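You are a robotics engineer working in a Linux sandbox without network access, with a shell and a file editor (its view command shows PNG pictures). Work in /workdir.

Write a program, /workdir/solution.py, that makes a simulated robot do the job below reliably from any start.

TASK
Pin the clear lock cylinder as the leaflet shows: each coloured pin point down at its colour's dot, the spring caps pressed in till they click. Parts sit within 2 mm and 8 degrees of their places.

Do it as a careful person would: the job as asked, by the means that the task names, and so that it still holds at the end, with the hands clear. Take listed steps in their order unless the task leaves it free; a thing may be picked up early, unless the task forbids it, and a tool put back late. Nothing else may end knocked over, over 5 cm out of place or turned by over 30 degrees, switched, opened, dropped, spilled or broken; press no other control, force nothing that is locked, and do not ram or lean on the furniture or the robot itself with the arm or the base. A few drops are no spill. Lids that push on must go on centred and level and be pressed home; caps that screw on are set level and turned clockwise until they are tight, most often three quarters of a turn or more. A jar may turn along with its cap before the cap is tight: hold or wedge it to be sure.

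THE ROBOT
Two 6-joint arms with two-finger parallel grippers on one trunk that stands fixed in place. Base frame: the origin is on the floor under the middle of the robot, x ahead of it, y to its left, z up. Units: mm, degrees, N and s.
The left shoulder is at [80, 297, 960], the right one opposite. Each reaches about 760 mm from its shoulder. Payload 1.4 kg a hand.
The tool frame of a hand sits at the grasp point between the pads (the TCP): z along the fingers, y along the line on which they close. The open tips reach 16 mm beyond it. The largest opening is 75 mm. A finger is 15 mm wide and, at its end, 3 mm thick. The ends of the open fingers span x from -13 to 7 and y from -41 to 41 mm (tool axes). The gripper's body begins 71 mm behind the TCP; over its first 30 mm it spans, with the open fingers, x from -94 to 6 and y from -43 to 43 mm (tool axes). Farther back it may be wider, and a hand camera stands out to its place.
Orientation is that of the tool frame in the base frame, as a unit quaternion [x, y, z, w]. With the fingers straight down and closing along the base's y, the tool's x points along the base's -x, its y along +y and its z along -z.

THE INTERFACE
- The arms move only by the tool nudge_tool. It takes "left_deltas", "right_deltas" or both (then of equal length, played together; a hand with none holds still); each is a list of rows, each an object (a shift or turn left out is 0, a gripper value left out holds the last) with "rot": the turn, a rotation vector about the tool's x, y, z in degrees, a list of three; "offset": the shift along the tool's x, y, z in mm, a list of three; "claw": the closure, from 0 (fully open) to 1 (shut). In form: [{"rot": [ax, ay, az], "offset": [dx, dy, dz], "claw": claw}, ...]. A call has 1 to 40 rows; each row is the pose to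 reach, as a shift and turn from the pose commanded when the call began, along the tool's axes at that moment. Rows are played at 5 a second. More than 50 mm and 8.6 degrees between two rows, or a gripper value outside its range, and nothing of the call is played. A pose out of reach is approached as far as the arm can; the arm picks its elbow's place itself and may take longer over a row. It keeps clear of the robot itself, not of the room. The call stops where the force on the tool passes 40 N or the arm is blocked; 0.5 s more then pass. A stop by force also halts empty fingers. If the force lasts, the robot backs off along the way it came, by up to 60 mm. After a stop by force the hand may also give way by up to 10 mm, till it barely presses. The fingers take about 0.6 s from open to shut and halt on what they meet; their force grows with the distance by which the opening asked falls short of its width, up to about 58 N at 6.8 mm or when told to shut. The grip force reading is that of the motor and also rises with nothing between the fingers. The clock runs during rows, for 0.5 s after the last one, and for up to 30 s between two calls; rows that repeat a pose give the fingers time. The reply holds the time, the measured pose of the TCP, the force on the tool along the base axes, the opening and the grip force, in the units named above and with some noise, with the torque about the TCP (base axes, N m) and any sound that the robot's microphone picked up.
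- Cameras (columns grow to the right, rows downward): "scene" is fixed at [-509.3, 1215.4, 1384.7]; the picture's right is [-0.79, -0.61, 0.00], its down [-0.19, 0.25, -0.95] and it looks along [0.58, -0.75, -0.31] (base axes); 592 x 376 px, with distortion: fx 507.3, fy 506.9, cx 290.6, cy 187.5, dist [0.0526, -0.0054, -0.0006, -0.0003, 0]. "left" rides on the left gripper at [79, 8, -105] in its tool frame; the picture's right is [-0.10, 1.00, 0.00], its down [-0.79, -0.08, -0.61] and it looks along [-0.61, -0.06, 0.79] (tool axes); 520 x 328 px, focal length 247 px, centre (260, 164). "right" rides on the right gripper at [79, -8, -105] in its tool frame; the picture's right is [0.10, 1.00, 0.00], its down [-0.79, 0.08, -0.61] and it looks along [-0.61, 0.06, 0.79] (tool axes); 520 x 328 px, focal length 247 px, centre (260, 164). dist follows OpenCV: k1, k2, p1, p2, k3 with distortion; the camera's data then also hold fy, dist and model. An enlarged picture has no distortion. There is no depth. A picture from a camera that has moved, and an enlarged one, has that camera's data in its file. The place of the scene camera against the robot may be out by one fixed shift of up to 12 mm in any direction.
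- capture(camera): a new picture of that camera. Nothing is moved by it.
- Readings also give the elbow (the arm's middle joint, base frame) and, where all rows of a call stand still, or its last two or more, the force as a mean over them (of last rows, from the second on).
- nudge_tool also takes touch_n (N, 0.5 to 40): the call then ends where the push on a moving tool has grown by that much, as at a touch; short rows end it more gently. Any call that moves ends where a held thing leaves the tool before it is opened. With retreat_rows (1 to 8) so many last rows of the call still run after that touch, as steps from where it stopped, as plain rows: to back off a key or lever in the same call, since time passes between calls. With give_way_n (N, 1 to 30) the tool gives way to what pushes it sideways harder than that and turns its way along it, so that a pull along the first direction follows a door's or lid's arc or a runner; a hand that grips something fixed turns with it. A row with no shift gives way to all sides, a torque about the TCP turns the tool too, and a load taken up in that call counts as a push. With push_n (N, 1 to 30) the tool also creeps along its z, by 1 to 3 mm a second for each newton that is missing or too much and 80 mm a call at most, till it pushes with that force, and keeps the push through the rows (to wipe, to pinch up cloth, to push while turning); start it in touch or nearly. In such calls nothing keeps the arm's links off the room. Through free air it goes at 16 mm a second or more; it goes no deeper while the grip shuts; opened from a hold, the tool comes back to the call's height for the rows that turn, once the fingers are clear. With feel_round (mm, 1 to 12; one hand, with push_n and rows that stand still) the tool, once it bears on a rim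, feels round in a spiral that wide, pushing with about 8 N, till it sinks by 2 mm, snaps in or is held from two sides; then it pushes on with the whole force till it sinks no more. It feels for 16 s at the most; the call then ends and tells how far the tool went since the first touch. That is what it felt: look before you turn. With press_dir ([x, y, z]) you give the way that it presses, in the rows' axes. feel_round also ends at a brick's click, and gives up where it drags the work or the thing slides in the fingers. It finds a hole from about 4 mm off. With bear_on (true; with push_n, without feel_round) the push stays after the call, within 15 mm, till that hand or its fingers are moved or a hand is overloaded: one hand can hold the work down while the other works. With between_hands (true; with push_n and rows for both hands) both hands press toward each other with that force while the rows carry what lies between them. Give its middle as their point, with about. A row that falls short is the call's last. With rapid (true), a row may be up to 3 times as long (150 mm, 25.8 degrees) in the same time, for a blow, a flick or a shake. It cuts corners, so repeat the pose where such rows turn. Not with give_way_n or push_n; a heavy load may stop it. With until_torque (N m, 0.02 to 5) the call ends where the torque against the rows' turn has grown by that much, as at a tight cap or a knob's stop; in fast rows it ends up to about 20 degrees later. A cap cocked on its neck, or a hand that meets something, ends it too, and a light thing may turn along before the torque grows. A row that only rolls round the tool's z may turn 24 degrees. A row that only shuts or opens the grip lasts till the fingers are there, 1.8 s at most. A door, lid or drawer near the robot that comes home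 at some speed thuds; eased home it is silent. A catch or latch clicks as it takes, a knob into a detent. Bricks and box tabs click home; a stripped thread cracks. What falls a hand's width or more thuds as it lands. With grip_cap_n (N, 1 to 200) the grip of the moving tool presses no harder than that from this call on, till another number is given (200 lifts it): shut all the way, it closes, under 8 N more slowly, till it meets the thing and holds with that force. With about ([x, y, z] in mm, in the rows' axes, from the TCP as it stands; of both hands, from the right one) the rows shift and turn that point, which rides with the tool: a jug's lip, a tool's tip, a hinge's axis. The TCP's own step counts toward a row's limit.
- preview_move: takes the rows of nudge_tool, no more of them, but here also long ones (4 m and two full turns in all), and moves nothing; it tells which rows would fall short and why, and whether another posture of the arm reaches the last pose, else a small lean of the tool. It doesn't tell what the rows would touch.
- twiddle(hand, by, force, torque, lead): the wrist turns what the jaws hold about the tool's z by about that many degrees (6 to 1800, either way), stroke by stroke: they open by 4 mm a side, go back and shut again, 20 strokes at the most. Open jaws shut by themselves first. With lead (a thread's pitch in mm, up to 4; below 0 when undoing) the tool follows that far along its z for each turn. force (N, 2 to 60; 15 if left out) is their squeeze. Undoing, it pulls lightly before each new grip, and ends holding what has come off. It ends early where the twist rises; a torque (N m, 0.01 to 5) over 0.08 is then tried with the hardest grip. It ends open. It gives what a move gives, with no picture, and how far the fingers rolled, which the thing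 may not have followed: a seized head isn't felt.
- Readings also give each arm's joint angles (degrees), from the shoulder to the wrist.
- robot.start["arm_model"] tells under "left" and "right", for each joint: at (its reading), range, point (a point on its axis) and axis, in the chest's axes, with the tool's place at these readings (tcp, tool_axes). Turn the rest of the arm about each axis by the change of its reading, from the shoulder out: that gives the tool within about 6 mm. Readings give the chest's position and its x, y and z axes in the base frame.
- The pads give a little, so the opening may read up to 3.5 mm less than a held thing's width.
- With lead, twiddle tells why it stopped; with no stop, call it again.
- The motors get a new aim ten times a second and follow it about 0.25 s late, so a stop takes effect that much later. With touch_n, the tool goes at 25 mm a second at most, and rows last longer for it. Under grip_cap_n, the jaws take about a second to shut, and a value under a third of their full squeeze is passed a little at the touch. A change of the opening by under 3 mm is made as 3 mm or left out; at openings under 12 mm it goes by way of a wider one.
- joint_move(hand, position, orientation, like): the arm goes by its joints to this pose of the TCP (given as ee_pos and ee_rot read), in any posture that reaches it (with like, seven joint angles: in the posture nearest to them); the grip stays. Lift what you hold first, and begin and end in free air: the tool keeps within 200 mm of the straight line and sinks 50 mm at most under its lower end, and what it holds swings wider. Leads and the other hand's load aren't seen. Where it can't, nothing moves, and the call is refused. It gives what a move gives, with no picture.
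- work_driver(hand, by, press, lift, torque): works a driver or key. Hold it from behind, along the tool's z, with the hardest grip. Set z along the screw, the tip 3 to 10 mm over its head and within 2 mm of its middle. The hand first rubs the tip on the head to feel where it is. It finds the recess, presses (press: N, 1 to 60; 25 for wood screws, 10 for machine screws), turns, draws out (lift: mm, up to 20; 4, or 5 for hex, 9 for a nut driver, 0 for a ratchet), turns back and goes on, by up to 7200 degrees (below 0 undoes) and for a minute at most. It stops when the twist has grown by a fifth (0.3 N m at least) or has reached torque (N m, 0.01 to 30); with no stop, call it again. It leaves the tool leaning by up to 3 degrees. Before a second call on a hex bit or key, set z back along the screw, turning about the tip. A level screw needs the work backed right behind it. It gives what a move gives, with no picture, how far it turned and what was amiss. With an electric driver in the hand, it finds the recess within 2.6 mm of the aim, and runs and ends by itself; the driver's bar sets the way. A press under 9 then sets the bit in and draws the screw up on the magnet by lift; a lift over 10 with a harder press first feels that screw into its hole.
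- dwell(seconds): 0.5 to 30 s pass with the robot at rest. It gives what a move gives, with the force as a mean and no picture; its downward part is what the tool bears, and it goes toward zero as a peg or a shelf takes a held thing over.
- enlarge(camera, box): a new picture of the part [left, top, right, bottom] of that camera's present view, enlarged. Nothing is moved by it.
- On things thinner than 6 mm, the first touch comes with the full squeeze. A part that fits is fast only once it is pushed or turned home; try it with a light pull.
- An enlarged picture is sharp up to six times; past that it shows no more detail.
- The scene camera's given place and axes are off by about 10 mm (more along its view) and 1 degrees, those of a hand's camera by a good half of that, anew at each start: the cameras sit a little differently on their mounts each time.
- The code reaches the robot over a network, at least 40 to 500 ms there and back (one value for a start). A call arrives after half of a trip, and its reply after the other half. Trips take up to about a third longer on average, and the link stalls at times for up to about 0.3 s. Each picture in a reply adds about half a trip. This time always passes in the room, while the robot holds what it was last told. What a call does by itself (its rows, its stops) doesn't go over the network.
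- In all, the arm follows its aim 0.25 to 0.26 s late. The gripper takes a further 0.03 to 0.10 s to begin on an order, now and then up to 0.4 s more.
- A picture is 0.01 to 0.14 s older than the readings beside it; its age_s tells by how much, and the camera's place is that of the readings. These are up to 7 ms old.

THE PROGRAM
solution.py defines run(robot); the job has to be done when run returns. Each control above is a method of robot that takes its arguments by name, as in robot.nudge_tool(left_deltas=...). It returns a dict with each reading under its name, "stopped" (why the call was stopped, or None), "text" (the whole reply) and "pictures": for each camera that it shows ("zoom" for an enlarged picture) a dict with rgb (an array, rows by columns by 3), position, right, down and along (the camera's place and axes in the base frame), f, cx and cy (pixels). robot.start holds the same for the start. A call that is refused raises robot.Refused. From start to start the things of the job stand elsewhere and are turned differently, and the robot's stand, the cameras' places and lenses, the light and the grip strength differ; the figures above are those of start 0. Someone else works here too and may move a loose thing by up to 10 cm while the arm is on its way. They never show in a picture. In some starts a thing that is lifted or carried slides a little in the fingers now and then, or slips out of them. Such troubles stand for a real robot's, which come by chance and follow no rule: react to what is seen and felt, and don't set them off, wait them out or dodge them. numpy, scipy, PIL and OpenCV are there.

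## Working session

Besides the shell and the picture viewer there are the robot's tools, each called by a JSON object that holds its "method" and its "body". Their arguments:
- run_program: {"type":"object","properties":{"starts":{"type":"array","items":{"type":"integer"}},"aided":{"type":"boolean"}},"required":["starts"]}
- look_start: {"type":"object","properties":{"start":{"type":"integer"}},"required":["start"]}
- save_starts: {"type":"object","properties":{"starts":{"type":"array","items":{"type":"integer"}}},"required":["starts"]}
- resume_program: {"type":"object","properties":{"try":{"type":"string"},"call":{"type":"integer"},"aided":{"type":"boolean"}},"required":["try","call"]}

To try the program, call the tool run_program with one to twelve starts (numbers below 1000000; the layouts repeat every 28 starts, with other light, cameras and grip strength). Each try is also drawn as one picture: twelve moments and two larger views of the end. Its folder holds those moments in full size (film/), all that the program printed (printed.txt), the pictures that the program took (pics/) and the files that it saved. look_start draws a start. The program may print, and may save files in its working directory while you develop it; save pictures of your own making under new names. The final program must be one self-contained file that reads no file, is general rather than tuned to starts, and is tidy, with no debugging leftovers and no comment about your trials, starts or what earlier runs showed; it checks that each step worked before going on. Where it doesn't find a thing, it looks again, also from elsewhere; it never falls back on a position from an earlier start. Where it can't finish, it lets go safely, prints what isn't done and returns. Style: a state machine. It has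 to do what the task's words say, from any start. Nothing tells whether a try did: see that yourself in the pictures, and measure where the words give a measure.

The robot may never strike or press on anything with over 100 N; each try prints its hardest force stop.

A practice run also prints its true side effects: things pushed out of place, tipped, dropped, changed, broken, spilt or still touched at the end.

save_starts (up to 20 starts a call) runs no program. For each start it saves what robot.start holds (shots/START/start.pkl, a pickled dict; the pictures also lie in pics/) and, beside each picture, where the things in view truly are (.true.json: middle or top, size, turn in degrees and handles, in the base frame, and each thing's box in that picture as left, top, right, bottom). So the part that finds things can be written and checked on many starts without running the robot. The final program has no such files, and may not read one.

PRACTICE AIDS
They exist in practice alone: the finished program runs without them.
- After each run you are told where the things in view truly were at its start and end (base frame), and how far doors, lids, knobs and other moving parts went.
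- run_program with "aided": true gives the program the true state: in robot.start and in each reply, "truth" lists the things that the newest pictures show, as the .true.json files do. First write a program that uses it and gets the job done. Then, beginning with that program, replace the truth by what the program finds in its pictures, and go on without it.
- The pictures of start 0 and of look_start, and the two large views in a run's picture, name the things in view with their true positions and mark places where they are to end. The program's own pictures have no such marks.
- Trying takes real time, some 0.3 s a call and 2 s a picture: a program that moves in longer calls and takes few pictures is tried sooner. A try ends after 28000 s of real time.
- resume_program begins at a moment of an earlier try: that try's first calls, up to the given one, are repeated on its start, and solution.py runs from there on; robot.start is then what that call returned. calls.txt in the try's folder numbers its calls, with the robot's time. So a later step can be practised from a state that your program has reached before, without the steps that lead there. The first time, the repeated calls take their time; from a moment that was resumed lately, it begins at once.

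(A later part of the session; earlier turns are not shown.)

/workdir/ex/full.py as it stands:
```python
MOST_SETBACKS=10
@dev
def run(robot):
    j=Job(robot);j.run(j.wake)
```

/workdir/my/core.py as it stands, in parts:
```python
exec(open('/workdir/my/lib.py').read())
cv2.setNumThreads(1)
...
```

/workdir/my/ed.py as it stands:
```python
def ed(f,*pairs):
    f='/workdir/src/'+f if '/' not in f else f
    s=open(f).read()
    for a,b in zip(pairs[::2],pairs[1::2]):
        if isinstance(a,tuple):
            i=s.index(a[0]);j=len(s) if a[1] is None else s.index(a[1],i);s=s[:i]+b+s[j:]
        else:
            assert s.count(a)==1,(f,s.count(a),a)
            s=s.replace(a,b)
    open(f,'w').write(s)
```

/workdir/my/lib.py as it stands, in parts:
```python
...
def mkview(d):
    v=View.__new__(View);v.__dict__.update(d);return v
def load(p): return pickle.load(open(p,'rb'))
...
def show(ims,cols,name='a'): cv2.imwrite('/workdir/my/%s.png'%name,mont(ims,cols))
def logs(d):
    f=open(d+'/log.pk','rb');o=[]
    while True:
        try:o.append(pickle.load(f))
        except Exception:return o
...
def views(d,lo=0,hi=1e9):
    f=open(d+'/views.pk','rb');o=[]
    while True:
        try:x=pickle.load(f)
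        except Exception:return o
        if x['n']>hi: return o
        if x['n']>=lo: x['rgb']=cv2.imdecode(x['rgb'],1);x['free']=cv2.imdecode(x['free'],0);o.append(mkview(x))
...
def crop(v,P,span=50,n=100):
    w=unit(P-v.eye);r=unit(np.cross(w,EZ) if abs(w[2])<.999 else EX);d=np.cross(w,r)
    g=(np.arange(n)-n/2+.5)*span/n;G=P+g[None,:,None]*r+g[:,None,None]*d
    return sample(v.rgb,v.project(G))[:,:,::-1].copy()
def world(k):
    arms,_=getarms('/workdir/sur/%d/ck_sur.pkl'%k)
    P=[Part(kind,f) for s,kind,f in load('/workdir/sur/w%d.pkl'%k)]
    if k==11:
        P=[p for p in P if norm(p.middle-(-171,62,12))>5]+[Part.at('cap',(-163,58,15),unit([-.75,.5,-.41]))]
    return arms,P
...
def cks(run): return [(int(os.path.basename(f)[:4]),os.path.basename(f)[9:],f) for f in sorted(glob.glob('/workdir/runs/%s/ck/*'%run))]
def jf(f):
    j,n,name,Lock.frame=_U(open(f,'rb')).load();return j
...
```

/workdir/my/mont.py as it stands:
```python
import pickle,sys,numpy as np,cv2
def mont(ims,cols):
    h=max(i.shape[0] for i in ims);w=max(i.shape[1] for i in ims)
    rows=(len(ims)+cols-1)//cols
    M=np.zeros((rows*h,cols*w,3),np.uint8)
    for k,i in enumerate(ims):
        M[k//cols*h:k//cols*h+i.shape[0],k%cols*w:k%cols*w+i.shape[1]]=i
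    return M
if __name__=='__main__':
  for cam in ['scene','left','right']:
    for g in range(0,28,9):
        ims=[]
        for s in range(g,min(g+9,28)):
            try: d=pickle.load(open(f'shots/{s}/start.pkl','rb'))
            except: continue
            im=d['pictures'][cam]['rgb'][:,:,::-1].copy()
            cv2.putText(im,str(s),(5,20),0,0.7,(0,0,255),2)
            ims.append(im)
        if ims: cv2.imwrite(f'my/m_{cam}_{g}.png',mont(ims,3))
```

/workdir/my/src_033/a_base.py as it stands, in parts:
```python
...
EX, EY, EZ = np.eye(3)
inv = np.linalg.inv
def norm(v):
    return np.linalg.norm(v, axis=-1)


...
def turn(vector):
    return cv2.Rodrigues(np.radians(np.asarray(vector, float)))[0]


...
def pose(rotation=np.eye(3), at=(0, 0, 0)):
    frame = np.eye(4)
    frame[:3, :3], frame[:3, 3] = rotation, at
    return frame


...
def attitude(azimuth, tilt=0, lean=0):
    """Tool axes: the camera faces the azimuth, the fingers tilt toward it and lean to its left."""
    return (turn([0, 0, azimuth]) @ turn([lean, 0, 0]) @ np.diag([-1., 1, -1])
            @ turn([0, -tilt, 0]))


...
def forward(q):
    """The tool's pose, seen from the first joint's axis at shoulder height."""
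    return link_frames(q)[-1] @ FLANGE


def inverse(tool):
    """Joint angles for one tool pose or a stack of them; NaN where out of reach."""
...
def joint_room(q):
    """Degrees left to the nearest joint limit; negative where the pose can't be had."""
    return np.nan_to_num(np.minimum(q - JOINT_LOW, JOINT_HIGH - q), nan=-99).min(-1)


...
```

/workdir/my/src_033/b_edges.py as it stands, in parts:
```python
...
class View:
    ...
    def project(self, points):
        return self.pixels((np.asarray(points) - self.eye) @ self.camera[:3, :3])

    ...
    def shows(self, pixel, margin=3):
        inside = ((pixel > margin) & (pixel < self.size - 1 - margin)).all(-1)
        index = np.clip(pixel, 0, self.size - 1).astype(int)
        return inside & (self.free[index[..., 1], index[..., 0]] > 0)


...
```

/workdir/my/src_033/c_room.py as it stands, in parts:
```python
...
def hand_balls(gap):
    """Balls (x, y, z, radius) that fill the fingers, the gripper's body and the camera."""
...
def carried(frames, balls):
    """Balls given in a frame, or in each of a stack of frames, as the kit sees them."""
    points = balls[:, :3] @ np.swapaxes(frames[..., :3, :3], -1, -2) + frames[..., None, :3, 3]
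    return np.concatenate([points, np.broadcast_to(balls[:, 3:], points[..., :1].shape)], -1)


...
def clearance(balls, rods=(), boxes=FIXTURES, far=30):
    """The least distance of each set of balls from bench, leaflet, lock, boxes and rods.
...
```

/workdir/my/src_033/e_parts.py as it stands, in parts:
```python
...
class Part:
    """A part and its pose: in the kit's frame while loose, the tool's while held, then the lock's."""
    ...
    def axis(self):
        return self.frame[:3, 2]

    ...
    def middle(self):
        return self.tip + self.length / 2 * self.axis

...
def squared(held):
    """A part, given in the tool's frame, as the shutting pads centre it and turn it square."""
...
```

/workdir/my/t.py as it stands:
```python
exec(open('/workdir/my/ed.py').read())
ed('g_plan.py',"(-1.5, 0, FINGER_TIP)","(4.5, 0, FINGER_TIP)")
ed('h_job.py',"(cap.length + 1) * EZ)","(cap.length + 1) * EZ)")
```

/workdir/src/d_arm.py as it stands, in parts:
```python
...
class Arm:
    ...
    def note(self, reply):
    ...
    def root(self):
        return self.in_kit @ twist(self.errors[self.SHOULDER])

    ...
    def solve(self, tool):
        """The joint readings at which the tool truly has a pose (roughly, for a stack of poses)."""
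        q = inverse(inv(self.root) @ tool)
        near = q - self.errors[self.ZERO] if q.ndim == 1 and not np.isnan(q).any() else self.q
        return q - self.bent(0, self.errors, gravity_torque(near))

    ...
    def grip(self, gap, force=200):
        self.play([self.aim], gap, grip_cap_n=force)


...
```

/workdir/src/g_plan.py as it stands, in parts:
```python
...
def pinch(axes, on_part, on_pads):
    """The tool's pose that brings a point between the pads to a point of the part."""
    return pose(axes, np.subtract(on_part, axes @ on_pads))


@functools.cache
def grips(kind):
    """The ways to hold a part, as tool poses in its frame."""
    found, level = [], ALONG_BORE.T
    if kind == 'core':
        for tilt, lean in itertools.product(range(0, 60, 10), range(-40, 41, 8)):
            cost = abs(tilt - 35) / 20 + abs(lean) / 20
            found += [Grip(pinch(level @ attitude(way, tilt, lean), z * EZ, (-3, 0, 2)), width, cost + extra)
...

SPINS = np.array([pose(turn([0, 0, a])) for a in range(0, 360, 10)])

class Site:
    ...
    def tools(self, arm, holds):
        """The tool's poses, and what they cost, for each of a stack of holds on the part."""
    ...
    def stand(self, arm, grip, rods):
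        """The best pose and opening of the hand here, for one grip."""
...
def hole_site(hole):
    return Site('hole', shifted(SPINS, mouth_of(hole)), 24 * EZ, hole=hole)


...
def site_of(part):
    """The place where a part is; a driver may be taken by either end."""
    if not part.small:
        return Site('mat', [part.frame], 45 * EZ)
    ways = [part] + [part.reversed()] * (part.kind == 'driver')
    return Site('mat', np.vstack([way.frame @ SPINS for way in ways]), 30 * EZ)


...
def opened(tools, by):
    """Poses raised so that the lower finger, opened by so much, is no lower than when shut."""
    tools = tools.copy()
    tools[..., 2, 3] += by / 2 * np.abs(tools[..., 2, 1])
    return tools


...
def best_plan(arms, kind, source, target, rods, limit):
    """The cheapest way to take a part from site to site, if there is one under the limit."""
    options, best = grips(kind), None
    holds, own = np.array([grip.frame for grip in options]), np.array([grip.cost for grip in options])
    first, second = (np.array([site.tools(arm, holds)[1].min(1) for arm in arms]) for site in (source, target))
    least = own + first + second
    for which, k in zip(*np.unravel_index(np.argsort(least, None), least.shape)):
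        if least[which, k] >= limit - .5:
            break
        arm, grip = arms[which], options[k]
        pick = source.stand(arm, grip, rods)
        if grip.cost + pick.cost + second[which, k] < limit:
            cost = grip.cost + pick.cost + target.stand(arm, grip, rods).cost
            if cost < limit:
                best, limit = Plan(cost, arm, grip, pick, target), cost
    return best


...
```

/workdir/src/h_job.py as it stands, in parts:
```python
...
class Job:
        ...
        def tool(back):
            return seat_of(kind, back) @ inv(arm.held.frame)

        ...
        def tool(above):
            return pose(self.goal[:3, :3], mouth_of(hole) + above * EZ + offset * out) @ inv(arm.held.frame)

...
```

```bash
cd /workdir; export OMP_NUM_THREADS=1 OPENBLAS_NUM_THREADS=1; sed -n '/def core(self/,/return found/p' src/f_find.py; cat > my/when.py <<'E'
exec(open('/workdir/my/lib.py').read())
# when.py run x y z lo hi [span]
run=sys.argv[1];P=np.array(list(map(float,sys.argv[2:5])));lo,hi=int(sys.argv[5]),int(sys.argv[6]);span=float(sys.argv[7]) if len(sys.argv)>7 else 90
f=open('runs/'+run+'/views.pk','rb');ims=[]
while True:
    try:x=pickle.load(f)
    except Exception:break
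    if x['n']>hi:break
    if x['n']<lo:continue
    x['rgb']=cv2.imdecode(x['rgb'],1);x['free']=cv2.imdecode(x['free'],0);v=mkview(x)
    if v.shows(v.project(P[None]),10)[0]:
        im=crop(v,P,span,120);cv2.putText(im,'%d%s'%(x['n'],x['arm'][0]),(2,12),0,.45,(0,0,255));cv2.drawMarker(im,(60,60),(0,255,0),0,5);ims.append(im)
show(ims[-48:],8,sys.argv[8] if len(sys.argv)>8 else 'a')
E
python3 my/when.py 035_start48 -7 200 21 100 316 110 a; python3 my/when.py 035_start55 -4 185 21 100 381 110 b; grep -E '==|PLAN' runs/035_start48/out.txt | awk '{n=substr($1,2)+0} n>170&&n<316' | cut -c1-110 | tr '\n' ';'
```

```text
    def core(self, spots):
        """Candidates for the core, each rolled so that its mark lies where the views show red."""
        middles, axes = self.lying('core', spots, 48, 100)
        middles, axes = np.vstack([middles, middles - 18 * axes]), np.tile(axes, (2, 1))
        rolls = np.array([pose(turn(roll * EZ)) for roll in range(-100, 101, 2)])
        stripe, found = np.array([(0, 28, z, 0) for z in range(133, 144)], float), []
        for score, core in self.refine('core', middles, axes, 3, .07)[:4]:
            for _ in range(2):
                seen = tints(self.views, carried(core.frame @ rolls, stripe)[..., :3])
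                redness = seen[:, 0] - seen[:, 1] + .5 * seen[:, 2]
                redness -= cv2.blur(redness, (1, 15)).ravel()
                core = Part('core', core.frame @ rolls[redness.argmax()])
                core, share = core.fit(self.views, np.diag([1.5, 1.5, 1.5, 2, 2, 4])**2)
            found.append(((score + share + redness.max()) / 3.2, core))
        return found
#172 == push_home t=344;#177 == check_seat t=358;#180 == choose t=362;#180 PLAN purple(-60.0,185.0,28.2 h-89 t0) right hole 1 cost 0.67 0.6 0.05 w 12 22 z [ 0.64  0.   -0.77] [39. ;#180 == approach t=362;#183 == grasp t=369;#188 == carry t=379;#192 == drop_in t=382;#199 == choose t=398;#199 PLAN yellow(-156.0,235.0,22.1 h172 t0) left hole 4 cost 6.24 4.4 0.04 w 12 22 z [ 0.82  0.   -0.57] [-26.;#199 == approach t=398;#203 == grasp t=410;#207 == carry t=419;#211 == drop_in t=423;#219 == choose t=440;#219 PLAN blue(-60.1,239.9,26.7 h77 t0) right hole 5 cost 0.92 0.8 0.12 w 12 22 z [ 0.71  0.   -0.71] [43. 67.;#219 == approach t=440;#223 == grasp t=455;#234 == carry t=474;#238 == drop_in t=478;#245 == choose t=495;#245 PLAN red(-124.0,370.9,9.6 h139 t0) left hole 3 cost 10.98 4.2 0.04 w 12 22 z [ 0.77  0.   -0.64] [ -6.  3;#245 == approach t=495;#249 == grasp t=505;#254 == carry t=516;#258 == drop_in t=520;#265 == choose t=537;#265 PLAN green(-158.0,173.0,23.6 h161 t0) left hole 0 cost 2.7 1.6 0.01 w 12 22 z [ 0.71  0.   -0.71] [-32.  ;#265 == approach t=537;#268 == grasp t=541;#272 == carry t=550;#276 == drop_in t=554;#285 == choose t=573;#285 PLAN orange(-62.2,386.9,14.1 h12 t0) left hole 2 cost 1.05 1.0 0.01 w 12 22 z [ 0.77  0.   -0.64] [ -3.  ;#285 == approach t=573;#288 == grasp t=578;#294 == carry t=590;#298 == drop_in t=594;#307 == inspect t=616;#311 == survey t=618;#311 == rescue t=618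;#311 == choose t=618;#311 PLAN driver(-7.0,200.0,21.2 h-79 t0) left hole 0 cost 9.27 8.0 0.01 w 12 22 z [ 0.71  0.   -0.71] [-22.  ;#311 == approach t=618;#314 == recover t=625;#315 == survey t=629;
```

View /workdir/my/a.png

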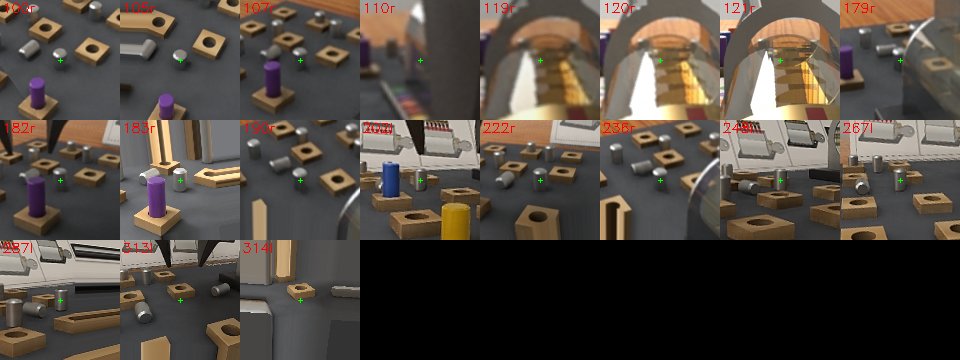

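View /workdir/my/b.png

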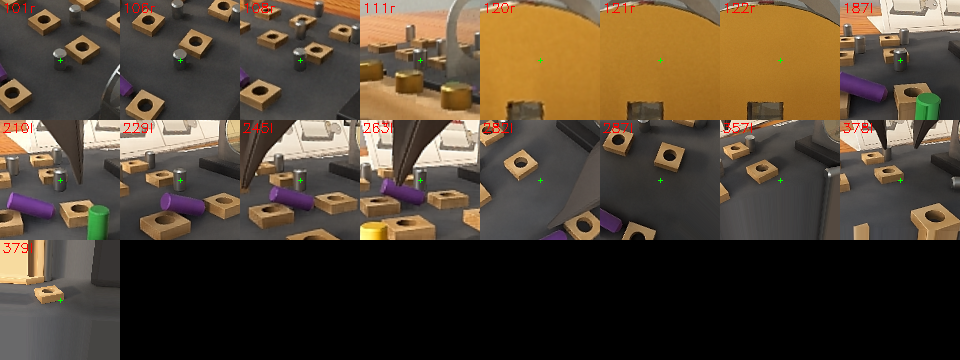

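```bash
cd /workdir; export OMP_NUM_THREADS=1 OPENBLAS_NUM_THREADS=1; cat > my/near.py <<'E'
exec(open('/workdir/my/lib.py').read())
# near.py run x y lo hi : clearance of commanded paths from the part near x,y
run=sys.argv[1];xy=np.array(list(map(float,sys.argv[2:4])));lo,hi=int(sys.argv[4]),int(sys.argv[5])
Lg=logs('runs/'+run);C=cks(run);n0=C[0][0]
for (n,name,f),(n2,_,_) in zip(C,C[1:]):
    if n2<=lo or n>=hi or n==n2: continue
    j=jf(f);ps=[p for p in j.loose if norm(p.middle[:2]-xy)<6]
    if not ps: continue
    rods=ps[0].rods()
    for i in range(n+1,n2+1):
        nm,k,r=Lg[i-n0]
        if nm!='nudge_tool': continue
        for a in j.arms:
            if a.name+'_deltas' in k:
                aims=np.array([a.aim]+[inverse(forward(a.aim)@pose(turn(w['rot']),w['offset'])) for w in k[a.name+'_deltas']])
                path=np.vstack([np.linspace(x,y,6) for x,y in zip(aims,aims[1:])])
                balls=hand_balls(round(a.gap))
                if a.held: balls=np.vstack([balls,carried(a.held.frame,a.held.balls())])
                B=np.array([carried(a.tool(q),balls) for q in path])
                m,ax=ps[0].middle,ps[0].axis;w=B[...,:3]-m;al=np.abs(w@ax);ac=np.sqrt(np.maximum((w**2).sum(-1)-al**2,0))
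                d=np.hypot(np.maximum(al-ps[0].length/2,0),np.maximum(ac-6,0))-B[...,3]
                s,b=np.unravel_index(d.argmin(),d.shape)
                print(i,name,a.name,'held',a.held and a.held.kind,'rows',len(aims)-1,'min %.1f at row %.1f ball'%(d.min(),s/6),balls[b],B[s,b,:3])
                if d.min()<25: print('   path',np.array([a.tool(q)[:3,3] for q in aims]).round().astype(int).tolist())
                a.aim=aims[-1];a.note(r)
E
python3 my/near.py 035_start48 -7 200 287 313;  python3 my/near.py 035_start55 -4 185 263 282
```

```text
286 approach left held None rows 18 min 93.2 at row 10.5 ball [  4.8 -12.5  14.5   1.5] [ 12.41 252.39 111.59]
289 grasp left held None rows 9 min 163.3 at row 8.8 ball [-56. -44. -70.  14.] [-87.92 343.68 109.79]
290 grasp left held None rows 3 min 163.9 at row 0.0 ball [-56. -44. -70.  14.] [-87.79 343.93 110.69]
291 grasp left held None rows 3 min 164.2 at row 2.8 ball [-29. -44. -70.  14.] [-103.29  343.1    94.63]
292 grasp left held None rows 3 min 163.6 at row 2.8 ball [-29. -44. -70.  14.] [-104.32  341.64   94.64]
293 grasp left held None rows 1 min 164.3 at row 0.5 ball [-29. -44. -70.  14.] [-104.08  342.61   94.69]
294 grasp left held None rows 8 min 164.3 at row 0.0 ball [-29. -44. -70.  14.] [-104.08  342.62   94.69]
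295 carry left held orange rows 18 min 62.2 at row 7.3 ball [15.18  0.   19.94  6.  ] [ 16.64 233.83  89.55]
299 drop_in left held orange rows 6 min 167.9 at row 5.8 ball [15.72 -0.23 20.16  6.  ] [ -9.39  47.94 125.59]
300 drop_in left held orange rows 3 min 167.8 at row 0.0 ball [15.72 -0.23 20.16  6.  ] [ -9.23  48.21 125.81]
301 drop_in left held orange rows 3 min 171.7 at row 0.0 ball [15.72 -0.23 20.16  6.  ] [ -7.91  48.93 133.87]
302 drop_in left held orange rows 7 min 173.8 at row 0.0 ball [15.72 -0.23 20.16  6.  ] [ -7.31  47.72 135.78]
303 drop_in left held orange rows 13 min 141.9 at row 5.8 ball [15.72 -0.23 20.16  6.  ] [-23.89  64.28 100.38]
304 drop_in left held orange rows 13 min 134.1 at row 5.8 ball [15.72 -0.23 20.16  6.  ] [-27.7   70.93  95.  ]
305 drop_in left held orange rows 5 min 163.8 at row 0.0 ball [15.72 -0.23 20.16  6.  ] [ -7.55  49.34 120.07]
306 drop_in left held orange rows 1 min 172.3 at row 0.0 ball [  87.    6. -115.   20.] [-130.43  130.2   167.4 ]
307 drop_in left held orange rows 8 min 172.3 at row 0.0 ball [  87.    6. -115.   20.] [-130.43  130.2   167.4 ]
308 inspect left held None rows 8 min 195.0 at row 0.0 ball [  87.    6. -115.   20.] [-130.93  129.92  197.41]
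312 approach left held None rows 18 min 13.0 at row 17.8 ball [  4.8 -12.5  14.5   1.5] [-16.12 191.52  44.14]
   path [[-80, 6, 201], [-80, 6, 190], [-79, 6, 212], [-79, 5, 239], [-78, 7, 267], [-69, 15, 266], [-54, 30, 273], [-40, 46, 255], [-28, 63, 237], [-19, 82, 219], [-12, 102, 201], [-8, 122, 183], [-6, 143, 166], [-6, 165, 148], [-9, 186, 132], [-17, 205, 95], [-17, 205, 76], [-18, 205, 64], [-18, 206, 58]]
262 approach left held None rows 15 min 112.9 at row 6.3 ball [ 4.8 12.5 14.5  1.5] [-50.5  186.81 138.14]
265 grasp left held None rows 4 min 163.8 at row 3.8 ball [ -2.29 -12.5   14.5    1.5 ] [-159.37  254.72   49.8 ]
266 grasp left held None rows 7 min 164.0 at row 6.8 ball [ -2.29 -12.5   14.5    1.5 ] [-158.99  258.48   25.75]
267 grasp left held None rows 3 min 160.7 at row 2.8 ball [ -2.29 -12.5   14.5    1.5 ] [-156.71  255.51   28.98]
268 grasp left held None rows 1 min 160.7 at row 0.3 ball [ -2.29 -12.5   14.5    1.5 ] [-156.66  255.7    28.97]
269 grasp left held None rows 9 min 158.9 at row 0.8 ball [-2.29 -6.5  14.5   1.5 ] [-150.94  262.82   37.87]
270 carry left held yellow rows 17 min 103.3 at row 6.8 ball [11.52  0.   18.53  6.  ] [-66.78 181.9  124.43]
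274 drop_in left held yellow rows 7 min 186.7 at row 0.0 ball [  87.    6. -115.   20.] [-132.97   93.86  171.33]
275 drop_in left held yellow rows 3 min 184.1 at row 0.8 ball [  87.    6. -115.   20.] [-133.68   93.81  166.78]
276 drop_in left held yellow rows 3 min 184.3 at row 0.0 ball [  87.    6. -115.   20.] [-133.48   93.11  166.83]
277 drop_in left held yellow rows 6 min 172.2 at row 5.8 ball [  87.    6. -115.   20.] [-136.13   94.52  145.89]
278 drop_in left held yellow rows 5 min 166.7 at row 4.8 ball [ -2.  44. -70.  14.] [-39.03  81.28 179.29]
279 drop_in left held yellow rows 1 min 166.8 at row 0.0 ball [ -2.  44. -70.  14.] [-38.95  81.29 179.36]
280 drop_in left held yellow rows 8 min 166.6 at row 0.0 ball [ -2.  44. -70.  14.] [-38.97  81.32 179.13]
281 approach left held None rows 27 min 52.0 at row 26.8 ball [-4.85 12.69 11.    1.69] [-55.74 212.45  42.4 ]
```

```bash
cd /workdir; export OMP_NUM_THREADS=1 OPENBLAS_NUM_THREADS=1; cat my/mock.py; cat > my/l19.py <<'E'
exec(open('/workdir/my/lib.py').read())
arms,P=world(19)
for a in arms: print(a.name,a.root[:3,3],a.errors[a.ZERO])
for p in P: print(p.kind,p.middle.round(),p.axis.round(1),[int(norm((p.middle-a.root[:3,3])[:2])) for a in arms])
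for k in range(28):
    arms,P=world(k)
    d=[(int(min(norm((p.middle-a.root[:3,3])[:2]) for a in arms)),p.kind,p.middle.round().tolist(),round(p.axis[2],1)) for p in P if p.small]
    print(k,sorted(d)[-2:])
E
python3 my/l19.py
```

```text
# dry run of the state machine with perfect moves and stubbed vision
exec(open('/workdir/my/lib.py').read())
cv2.setNumThreads(1)
import traceback
def play(self,aims,gap=None,**o):
    N[0]+=1;self.aim=aims[-1];self.q=np.array(aims[-1]);self.lag=np.zeros(6);self.friction=np.full(6,.01)
    assert np.isfinite(aims).all()
    self.sounds="snap"
    if gap is not None: self.gap=max(gap,J.plan.grip.width-1.5) if ST[0]=='grasp' else gap
    return True
Arm.play=play;Arm.anchor=lambda s:None;Arm.locate=lambda *a,**k:True
Arm.snap=Arm.panorama=lambda s:V[0];Arm.close_up=lambda s,*a:V[0]
Arm.lean=lambda s,r,p,f:s.glide(shifted(s.tool(),3*unit(f[-1])));Arm.give=lambda s,*a:np.zeros(6)
Part.fit=lambda s,*a,**k:(Part(s.kind,s.frame),.9)
def discord(*a): return np.zeros(1)
def dot_colours(v): return tuple('green purple orange red yellow blue'.split()),1
def seen_in_lock(part,views): return True
for k in map(int,sys.argv[1:]):
    arms,P=world(k);V,_=survey(k);t0=time.time();N=[0];ST=[''];out=[]
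    J=Job(arms[0].robot);J.arms=arms;J.loose=P;J.arm=arms[1]
    for a in arms: a.lost=None;a.shunned=[];a.sounds=""
    s=J.read_dots
    while s:
        ST[0]=s.__name__
        try:
            s=s()
            if s==J.approach and (J.plan.cost>20 or J.plan.site.name=='mat' or ST[0]=='rescue' or J.part.kind=='core'): p=J.part;out.append('%s(%d,%d h%d t%d):%s%.0fw%d%s'%(p.kind,*p.middle[:2],heading(p.axis),angle(p.axis,EZ),J.plan.arm.name[0],J.plan.cost,J.plan.grip.width,'>' if J.plan.site.name=='mat' else ''))
        except Trouble as t:
            out.append('[%s: %s]'%(ST[0],t));J.setbacks+=1;s=J.recover if J.setbacks<3 else None
        if len(out)>15: break
    print(k,'%.0fs'%(time.time()-t0),N,len(J.clicked),' | '.join(out),flush=True)
left [-553.99  402.01  219.6 ] [-0.    0.17 -0.17 -3.05  0.15 -2.33]
right [-529.72 -203.53  215.46] [-0.02  0.11  0.05  2.65  4.51 -0.13]
key [  82. -181.   45.] [-0. -1.  0.] [863, 612]
cap [-122.  118.   31.] [ 0. -0.  1.] [517, 519]
blue [-60. 240.  27.] [0. 0. 1.] [519, 645]
driver [-12. 354.  10.] [-0. -0.  1.] [544, 760]
purple [-32. 159.  28.] [ 0. -0.  1.] [575, 615]
orange [-60. 295.  25.] [-0. -0.  1.] [505, 684]
yellow [-171.  219.    6.] [-1.  0.  0.] [424, 554]
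cap [-122.   -8.   31.] [ 0. -0.  1.] [595, 452]
cap [-122.   76.   31.] [0. 0. 1.] [541, 494]
green [-118.  185.   24.] [-0. -0.  1.] [487, 566]
red [-85. 372.  10.] [0. 0. 1.] [469, 727]
driver [-16. 203.  21.] [-0. -0.  1.] [573, 655]
cap [-191.  -24.    7.] [-0.   1.   0.1] [559, 383]
driver [126. 261.  21.] [ 0. -0.  1.] [694, 803]
core [-105. -204.   40.] [-0. -1. -0.] [754, 424]
cap [-168. -109.   14.] [0.6 0.6 0.5] [640, 373]
cap [-172.   24.    7.] [-0.2  1.   0.1] [537, 423]
driver [ 43. 225.  21.] [ 0. -0.  1.] [622, 715]
driver [122. 151.  21.] [ 0. -0.  1.] [721, 741]
driver [ 83. 240.  21.] [ 0. -0.  1.] [657, 756]
0 [(542, 'driver', [83.0, 155.0, 21.0], np.float64(1.0)), (561, 'driver', [123.0, 298.0, 21.0], np.float64(1.0))]
1 [(641, 'driver', [83.0, 240.0, 21.0], np.float64(1.0)), (669, 'driver', [91.0, 153.0, 21.0], np.float64(1.0))]
2 [(543, 'driver', [53.0, 292.0, 21.0], np.float64(1.0)), (615, 'driver', [126.0, 221.0, 21.0], np.float64(1.0))]
3 [(631, 'driver', [52.0, 155.0, 21.0], np.float64(1.0)), (656, 'driver', [108.0, 218.0, 21.0], np.float64(1.0))]
4 [(559, 'driver', [119.0, 378.0, 10.0], np.float64(1.0)), (617, 'driver', [112.0, 163.0, 21.0], np.float64(1.0))]
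5 [(526, 'driver', [83.0, 185.0, 21.0], np.float64(1.0)), (563, 'driver', [133.0, 284.0, 21.0], np.float64(1.0))]
6 [(537, 'driver', [61.0, 210.0, 21.0], np.float64(1.0)), (563, 'driver', [68.0, 158.0, 21.0], np.float64(1.0))]
7 [(559, 'driver', [62.0, 201.0, 21.0], np.float64(1.0)), (576, 'driver', [106.0, 260.0, 21.0], np.float64(1.0))]
8 [(537, 'driver', [62.0, 224.0, 21.0], np.float64(1.0)), (612, 'driver', [131.0, 193.0, 21.0], np.float64(1.0))]
9 [(543, 'driver', [83.0, 240.0, 21.0], np.float64(1.0)), (587, 'driver', [123.0, 204.0, 21.0], np.float64(1.0))]
10 [(501, 'driver', [83.0, 185.0, 21.0], np.float64(1.0)), (546, 'driver', [115.0, 381.0, 10.0], np.float64(1.0))]
11 [(617, 'driver', [126.0, 360.0, 10.0], np.float64(1.0)), (645, 'driver', [103.0, 144.0, 21.0], np.float64(1.0))]
12 [(486, 'driver', [107.0, 272.0, 21.0], np.float64(1.0)), (519, 'driver', [131.0, 202.0, 21.0], np.float64(1.0))]
13 [(566, 'driver', [109.0, 338.0, 21.0], np.float64(1.0)), (597, 'driver', [101.0, 181.0, 21.0], np.float64(1.0))]
14 [(491, 'driver', [104.0, 330.0, 21.0], np.float64(1.0)), (524, 'driver', [127.0, 195.0, 21.0], np.float64(1.0))]
15 [(639, 'driver', [64.0, 147.0, 21.0], np.float64(1.0)), (664, 'driver', [129.0, 277.0, 21.0], np.float64(1.0))]
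16 [(582, 'driver', [126.0, 205.0, 21.0], np.float64(1.0)), (587, 'driver', [122.0, 173.0, 21.0], np.float64(1.0))]
17 [(532, 'driver', [64.0, 152.0, 21.0], np.float64(1.0)), (576, 'driver', [125.0, 232.0, 21.0], np.float64(1.0))]
18 [(507, 'driver', [112.0, 294.0, 21.0], np.float64(1.0)), (513, 'driver', [83.0, 185.0, 21.0], np.float64(1.0))]
19 [(694, 'driver', [126.0, 261.0, 21.0], np.float64(1.0)), (721, 'driver', [122.0, 151.0, 21.0], np.float64(1.0))]
20 [(638, 'driver', [73.0, 212.0, 21.0], np.float64(1.0)), (640, 'driver', [83.0, 240.0, 21.0], np.float64(1.0))]
21 [(575, 'driver', [121.0, 242.0, 21.0], np.float64(1.0)), (581, 'driver', [122.0, 201.0, 21.0], np.float64(1.0))]
22 [(589, 'driver', [83.0, 185.0, 21.0], np.float64(1.0)), (608, 'driver', [111.0, 200.0, 21.0], np.float64(1.0))]
23 [(645, 'driver', [83.0, 185.0, 21.0], np.float64(1.0)), (673, 'driver', [119.0, 349.0, 10.0], np.float64(1.0))]
24 [(589, 'driver', [97.0, 352.0, 6.0], np.float64(0.0)), (613, 'driver', [112.0, 243.0, 21.0], np.float64(1.0))]
25 [(613, 'driver', [106.0, 182.0, 21.0], np.float64(1.0)), (626, 'driver', [131.0, 317.0, 21.0], np.float64(1.0))]
26 [(623, 'driver', [83.0, 185.0, 21.0], np.float64(1.0)), (634, 'driver', [110.0, 223.0, 21.0], np.float64(1.0))]
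27 [(644, 'driver', [77.0, 167.0, 21.0], np.float64(1.0)), (669, 'driver', [119.0, 240.0, 21.0], np.float64(1.0))]
```

```bash
cd /workdir; export OMP_NUM_THREADS=1 OPENBLAS_NUM_THREADS=1; cat > my/l19.py <<'E'
exec(open('/workdir/my/lib.py').read())
arms,P=world(19);a=arms[0]
p=[p for p in P if norm(p.middle[:2]-(122,151))<5][0]
src=site_of(p);out=[]
for tilt in range(20,71,3):
  for lean in range(-60,61,5):
    for sh in (0,2,4):
      g=pinch(attitude(0,tilt,lean),17*EZ,(1,0,9+sh))
      T=np.array([p.frame@pose(turn(s*EZ))@g for s in range(0,360,3)])
      q=a.solve(T);ok=joint_room(q)>3
      if not ok.any(): continue
      T,q=T[ok],q[ok]
      room=clearance(carried(opened(T,6),hand_balls(22)),[],far=10)
      for k in range(len(T)): out.append((tilt,lean,sh,room[k],*q[k]))
out=np.array(out)
for lean in range(-60,61,5):
    o=out[(out[:,1]==lean)&(out[:,6]>27)]
    if len(o): print(o[o[:,3].argmax()].round(1))
E
python3 my/l19.py; grep -h PLAN runs/03[2-5]*/out.txt | awk '{for(i=1;i<=NF;i++) if($i=="w") print substr($3,1,3),$(i+1)}' | sort | uniq -c
```

```text
[ 20.  -60.    4.    5.1 -13.1  84.1  41.1  -2.8 -16.1 -68.2]
[ 20.  -55.    4.    6.2 -13.6  86.1  32.5   8.2 -14.  -65.6]
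[ 29.  -50.    4.    6.3 -14.6  86.4  29.5  12.2 -10.5 -58.9]
[ 38.  -45.    4.    6.4 -15.6  84.7  32.1  10.6  -7.3 -51.7]
[ 44.  -40.    4.    6.6 -16.5  83.5  33.9   9.4  -4.5 -45.7]
[ 47.  -35.    4.    7.  -17.4  83.8  32.   11.4  -1.6 -41. ]
[ 50.  -30.    4.    7.5 -18.4  83.7  31.7  11.7   1.1 -36.1]
[ 53.  -25.    4.    3.5 -18.6  83.6  32.   10.7   0.6 -28.9]
[ 56.  -20.    4.   -3.6 -16.8  86.1  27.3  12.   -9.7 -15.9]
[ 56.  -15.    4.   -3.3 -18.5  85.2  28.3  12.5  -3.  -14.2]
[ 59.  -10.    4.  -11.  -16.6  86.3  27.2  11.2 -14.3  -1.3]
[ 59.   -5.    4.  -10.8 -17.6  84.5  30.6   9.6 -10.8   2.4]
[ 59.    0.    4.  -10.6 -17.4  85.4  28.4  11.3 -13.5  10. ]
[ 59.    5.    4.  -10.8 -17.9  84.2  31.2   9.6 -13.2  15.6]
[ 59.   10.    4.  -11.  -18.9  82.   36.1   6.   -9.8  19.2]
[ 56.   15.    4.   -3.3 -20.3  84.   30.6  11.4  -5.1  22.9]
[ 56.   20.    4.   -3.6 -21.4  82.3  35.3   7.4  -1.6  26.4]
[ 53.   25.    4.    3.5 -22.8  85.3  28.4  12.7   3.5  29.6]
[ 50.   30.    4.    6.6 -20.4  82.7  33.6  11.1  -9.2  44.9]
[ 47.   35.    4.    7.  -17.9  84.   30.9  14.9 -21.5  60.8]
[ 41.   40.    4.    6.7 -17.5  85.6  27.4  19.4 -24.4  72.3]
[ 29.   45.    4.    6.6 -18.8  84.4  29.4  20.3 -19.9  82.3]
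[ 20.   50.    4.    6.6 -18.9  80.6  39.5  12.8 -19.6  91.2]
[ 20.   55.    4.    6.3 -19.7  77.4  50.6  -0.8 -16.3  89. ]
[ 20.   60.    4.    4.2 -14.9  80.6  47.    0.5 -35.5 102.8]
     20 blu 12
      9 cap 10.2
    141 cap 16
      5 cap 37
     22 cor 49.4
      7 cor 56
    139 dri 12
     20 gre 12
      3 key 6
      1 key 62.82
      1 key 63.37
     19 key 63.65
     21 ora 12
     21 pur 12
     21 red 12
     22 yel 12
```

```bash
cd /workdir; export OMP_NUM_THREADS=1 OPENBLAS_NUM_THREADS=1; cat > my/l19.py <<'E'
exec(open('/workdir/my/lib.py').read())
arms,P=world(19);a=arms[0]
p=[p for p in P if norm(p.middle[:2]-(122,151))<5][0]
src=site_of(p)
for g in grips('driver'):
    s=src.stand(a,g,[]);(T,),(c,)=src.tools(a,g.frame[None])
    if np.isfinite(c).any() and g.width==16: print(g.frame[:3,2],g.frame[:3,1],round(g.cost,1),c.min().round(1),s.cost,hole_site(0).stand(a,g,[]).cost)
E
python3 my/l19.py | awk 'NR%3==0' | head -30;  timeout 500 python3 my/mock.py 19
```

```text
[ 0.64 -0.49 -0.59] [ 0.    0.77 -0.64] 24.0 5.1 inf inf
[ 0.64  0.49 -0.59] [0.   0.77 0.64] 24.0 5.2 38.44443835311483 inf
[ 0.71 -0.45 -0.54] [ 0.    0.77 -0.64] 24.0 1.9 4.172000539564347 inf
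[ 0.71  0.45 -0.54] [0.   0.77 0.64] 24.0 2.0 5.290827995908181 inf
[ 0.77 -0.41 -0.49] [ 0.    0.77 -0.64] 24.0 0.8 0.7660352314337386 inf
[ 0.77  0.32 -0.56] [0.   0.87 0.5 ] 17.0 6.5 8.802640046326466 inf
[ 0.77  0.41 -0.49] [0.   0.77 0.64] 22.0 1.0 25.83551784516279 inf
[ 0.82 -0.37 -0.44] [ 0.    0.77 -0.64] 22.0 0.5 inf inf
[ 0.82 -0.29 -0.5 ] [ 0.    0.87 -0.5 ] 17.0 1.3 inf inf
[ 0.82 -0.2  -0.54] [ 0.    0.94 -0.34] 14.0 5.0 36.56994412837743 inf
[ 0.82  0.29 -0.5 ] [0.   0.87 0.5 ] 15.0 1.8 inf inf
[ 0.82  0.37 -0.44] [0.   0.77 0.64] 20.0 0.6 inf inf
[ 0.87 -0.32 -0.38] [ 0.    0.77 -0.64] 20.0 0.4 inf inf
[ 0.87 -0.25 -0.43] [ 0.    0.87 -0.5 ] 15.0 0.3 inf inf
[ 0.87 -0.17 -0.47] [ 0.    0.94 -0.34] 10.0 1.2 inf inf
[ 0.87  0.17 -0.47] [0.   0.94 0.34] 10.0 1.2 inf inf
[ 0.87  0.25 -0.43] [0.   0.87 0.5 ] 15.0 0.4 inf inf
[ 0.87  0.32 -0.38] [0.   0.77 0.64] 20.0 0.5 inf inf
19 36s [305] 6 cap(-167,-109 h41 t58):r5w16 | core(-105,-204 h-90 t90):r7w49 | yellow(-171,219 h179 t89):r31w12 | [choose: no driver is found within reach]
```

```bash
cd /workdir; export OMP_NUM_THREADS=1 OPENBLAS_NUM_THREADS=1; python3 - <<'E'
exec(open('my/ed.py').read())
ed('g_plan.py','''SPINS = np.array''','''@functools.cache
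def settled_grips(kind):
    """The same ways, as they are once the pads have turned the part square."""
    return [grip._replace(frame=inv(squared(Part(kind, inv(grip.frame))).frame)) for grip in grips(kind)]


SPINS = np.array''',
("    options, best = grips(kind), None","    for which, k in zip(*np.unravel"),
'''    taken, settled, best = grips(kind), settled_grips(kind), None
    first, second = (np.array([site.tools(arm, np.array([grip.frame for grip in ways]))[1].min(1) for arm in arms])
                     for site, ways in ((source, taken), (target, settled)))
    least = first + second + [grip.cost for grip in taken]
''',
"arm, grip = arms[which], options[k]","arm, grip = arms[which], taken[k]",
"target.stand(arm, grip, rods).cost","target.stand(arm, settled[k], rods).cost")
E
timeout 500 python3 my/mock.py 19 23 & timeout 500 python3 my/mock.py 0 2 ; wait; my/b.sh ex/full.py
```

```text
0 31s [298] 6 core(-81,-458 h165 t88):r3w49
19 37s [316] 6 cap(-167,-109 h41 t58):r5w16 | core(-105,-204 h-90 t90):r7w49 | yellow(-171,219 h179 t89):r28w16 | driver(122,150 h-56 t0):l56w16
2 18s [301] 6 core(-127,-275 h178 t89):r3w49
23 18s [308] 6 cap(-163,16 h-167 t113):r18w16 | core(-104,-204 h-89 t90):r10w49 | cap(-144,-93 h-86 t84):r21w16
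```

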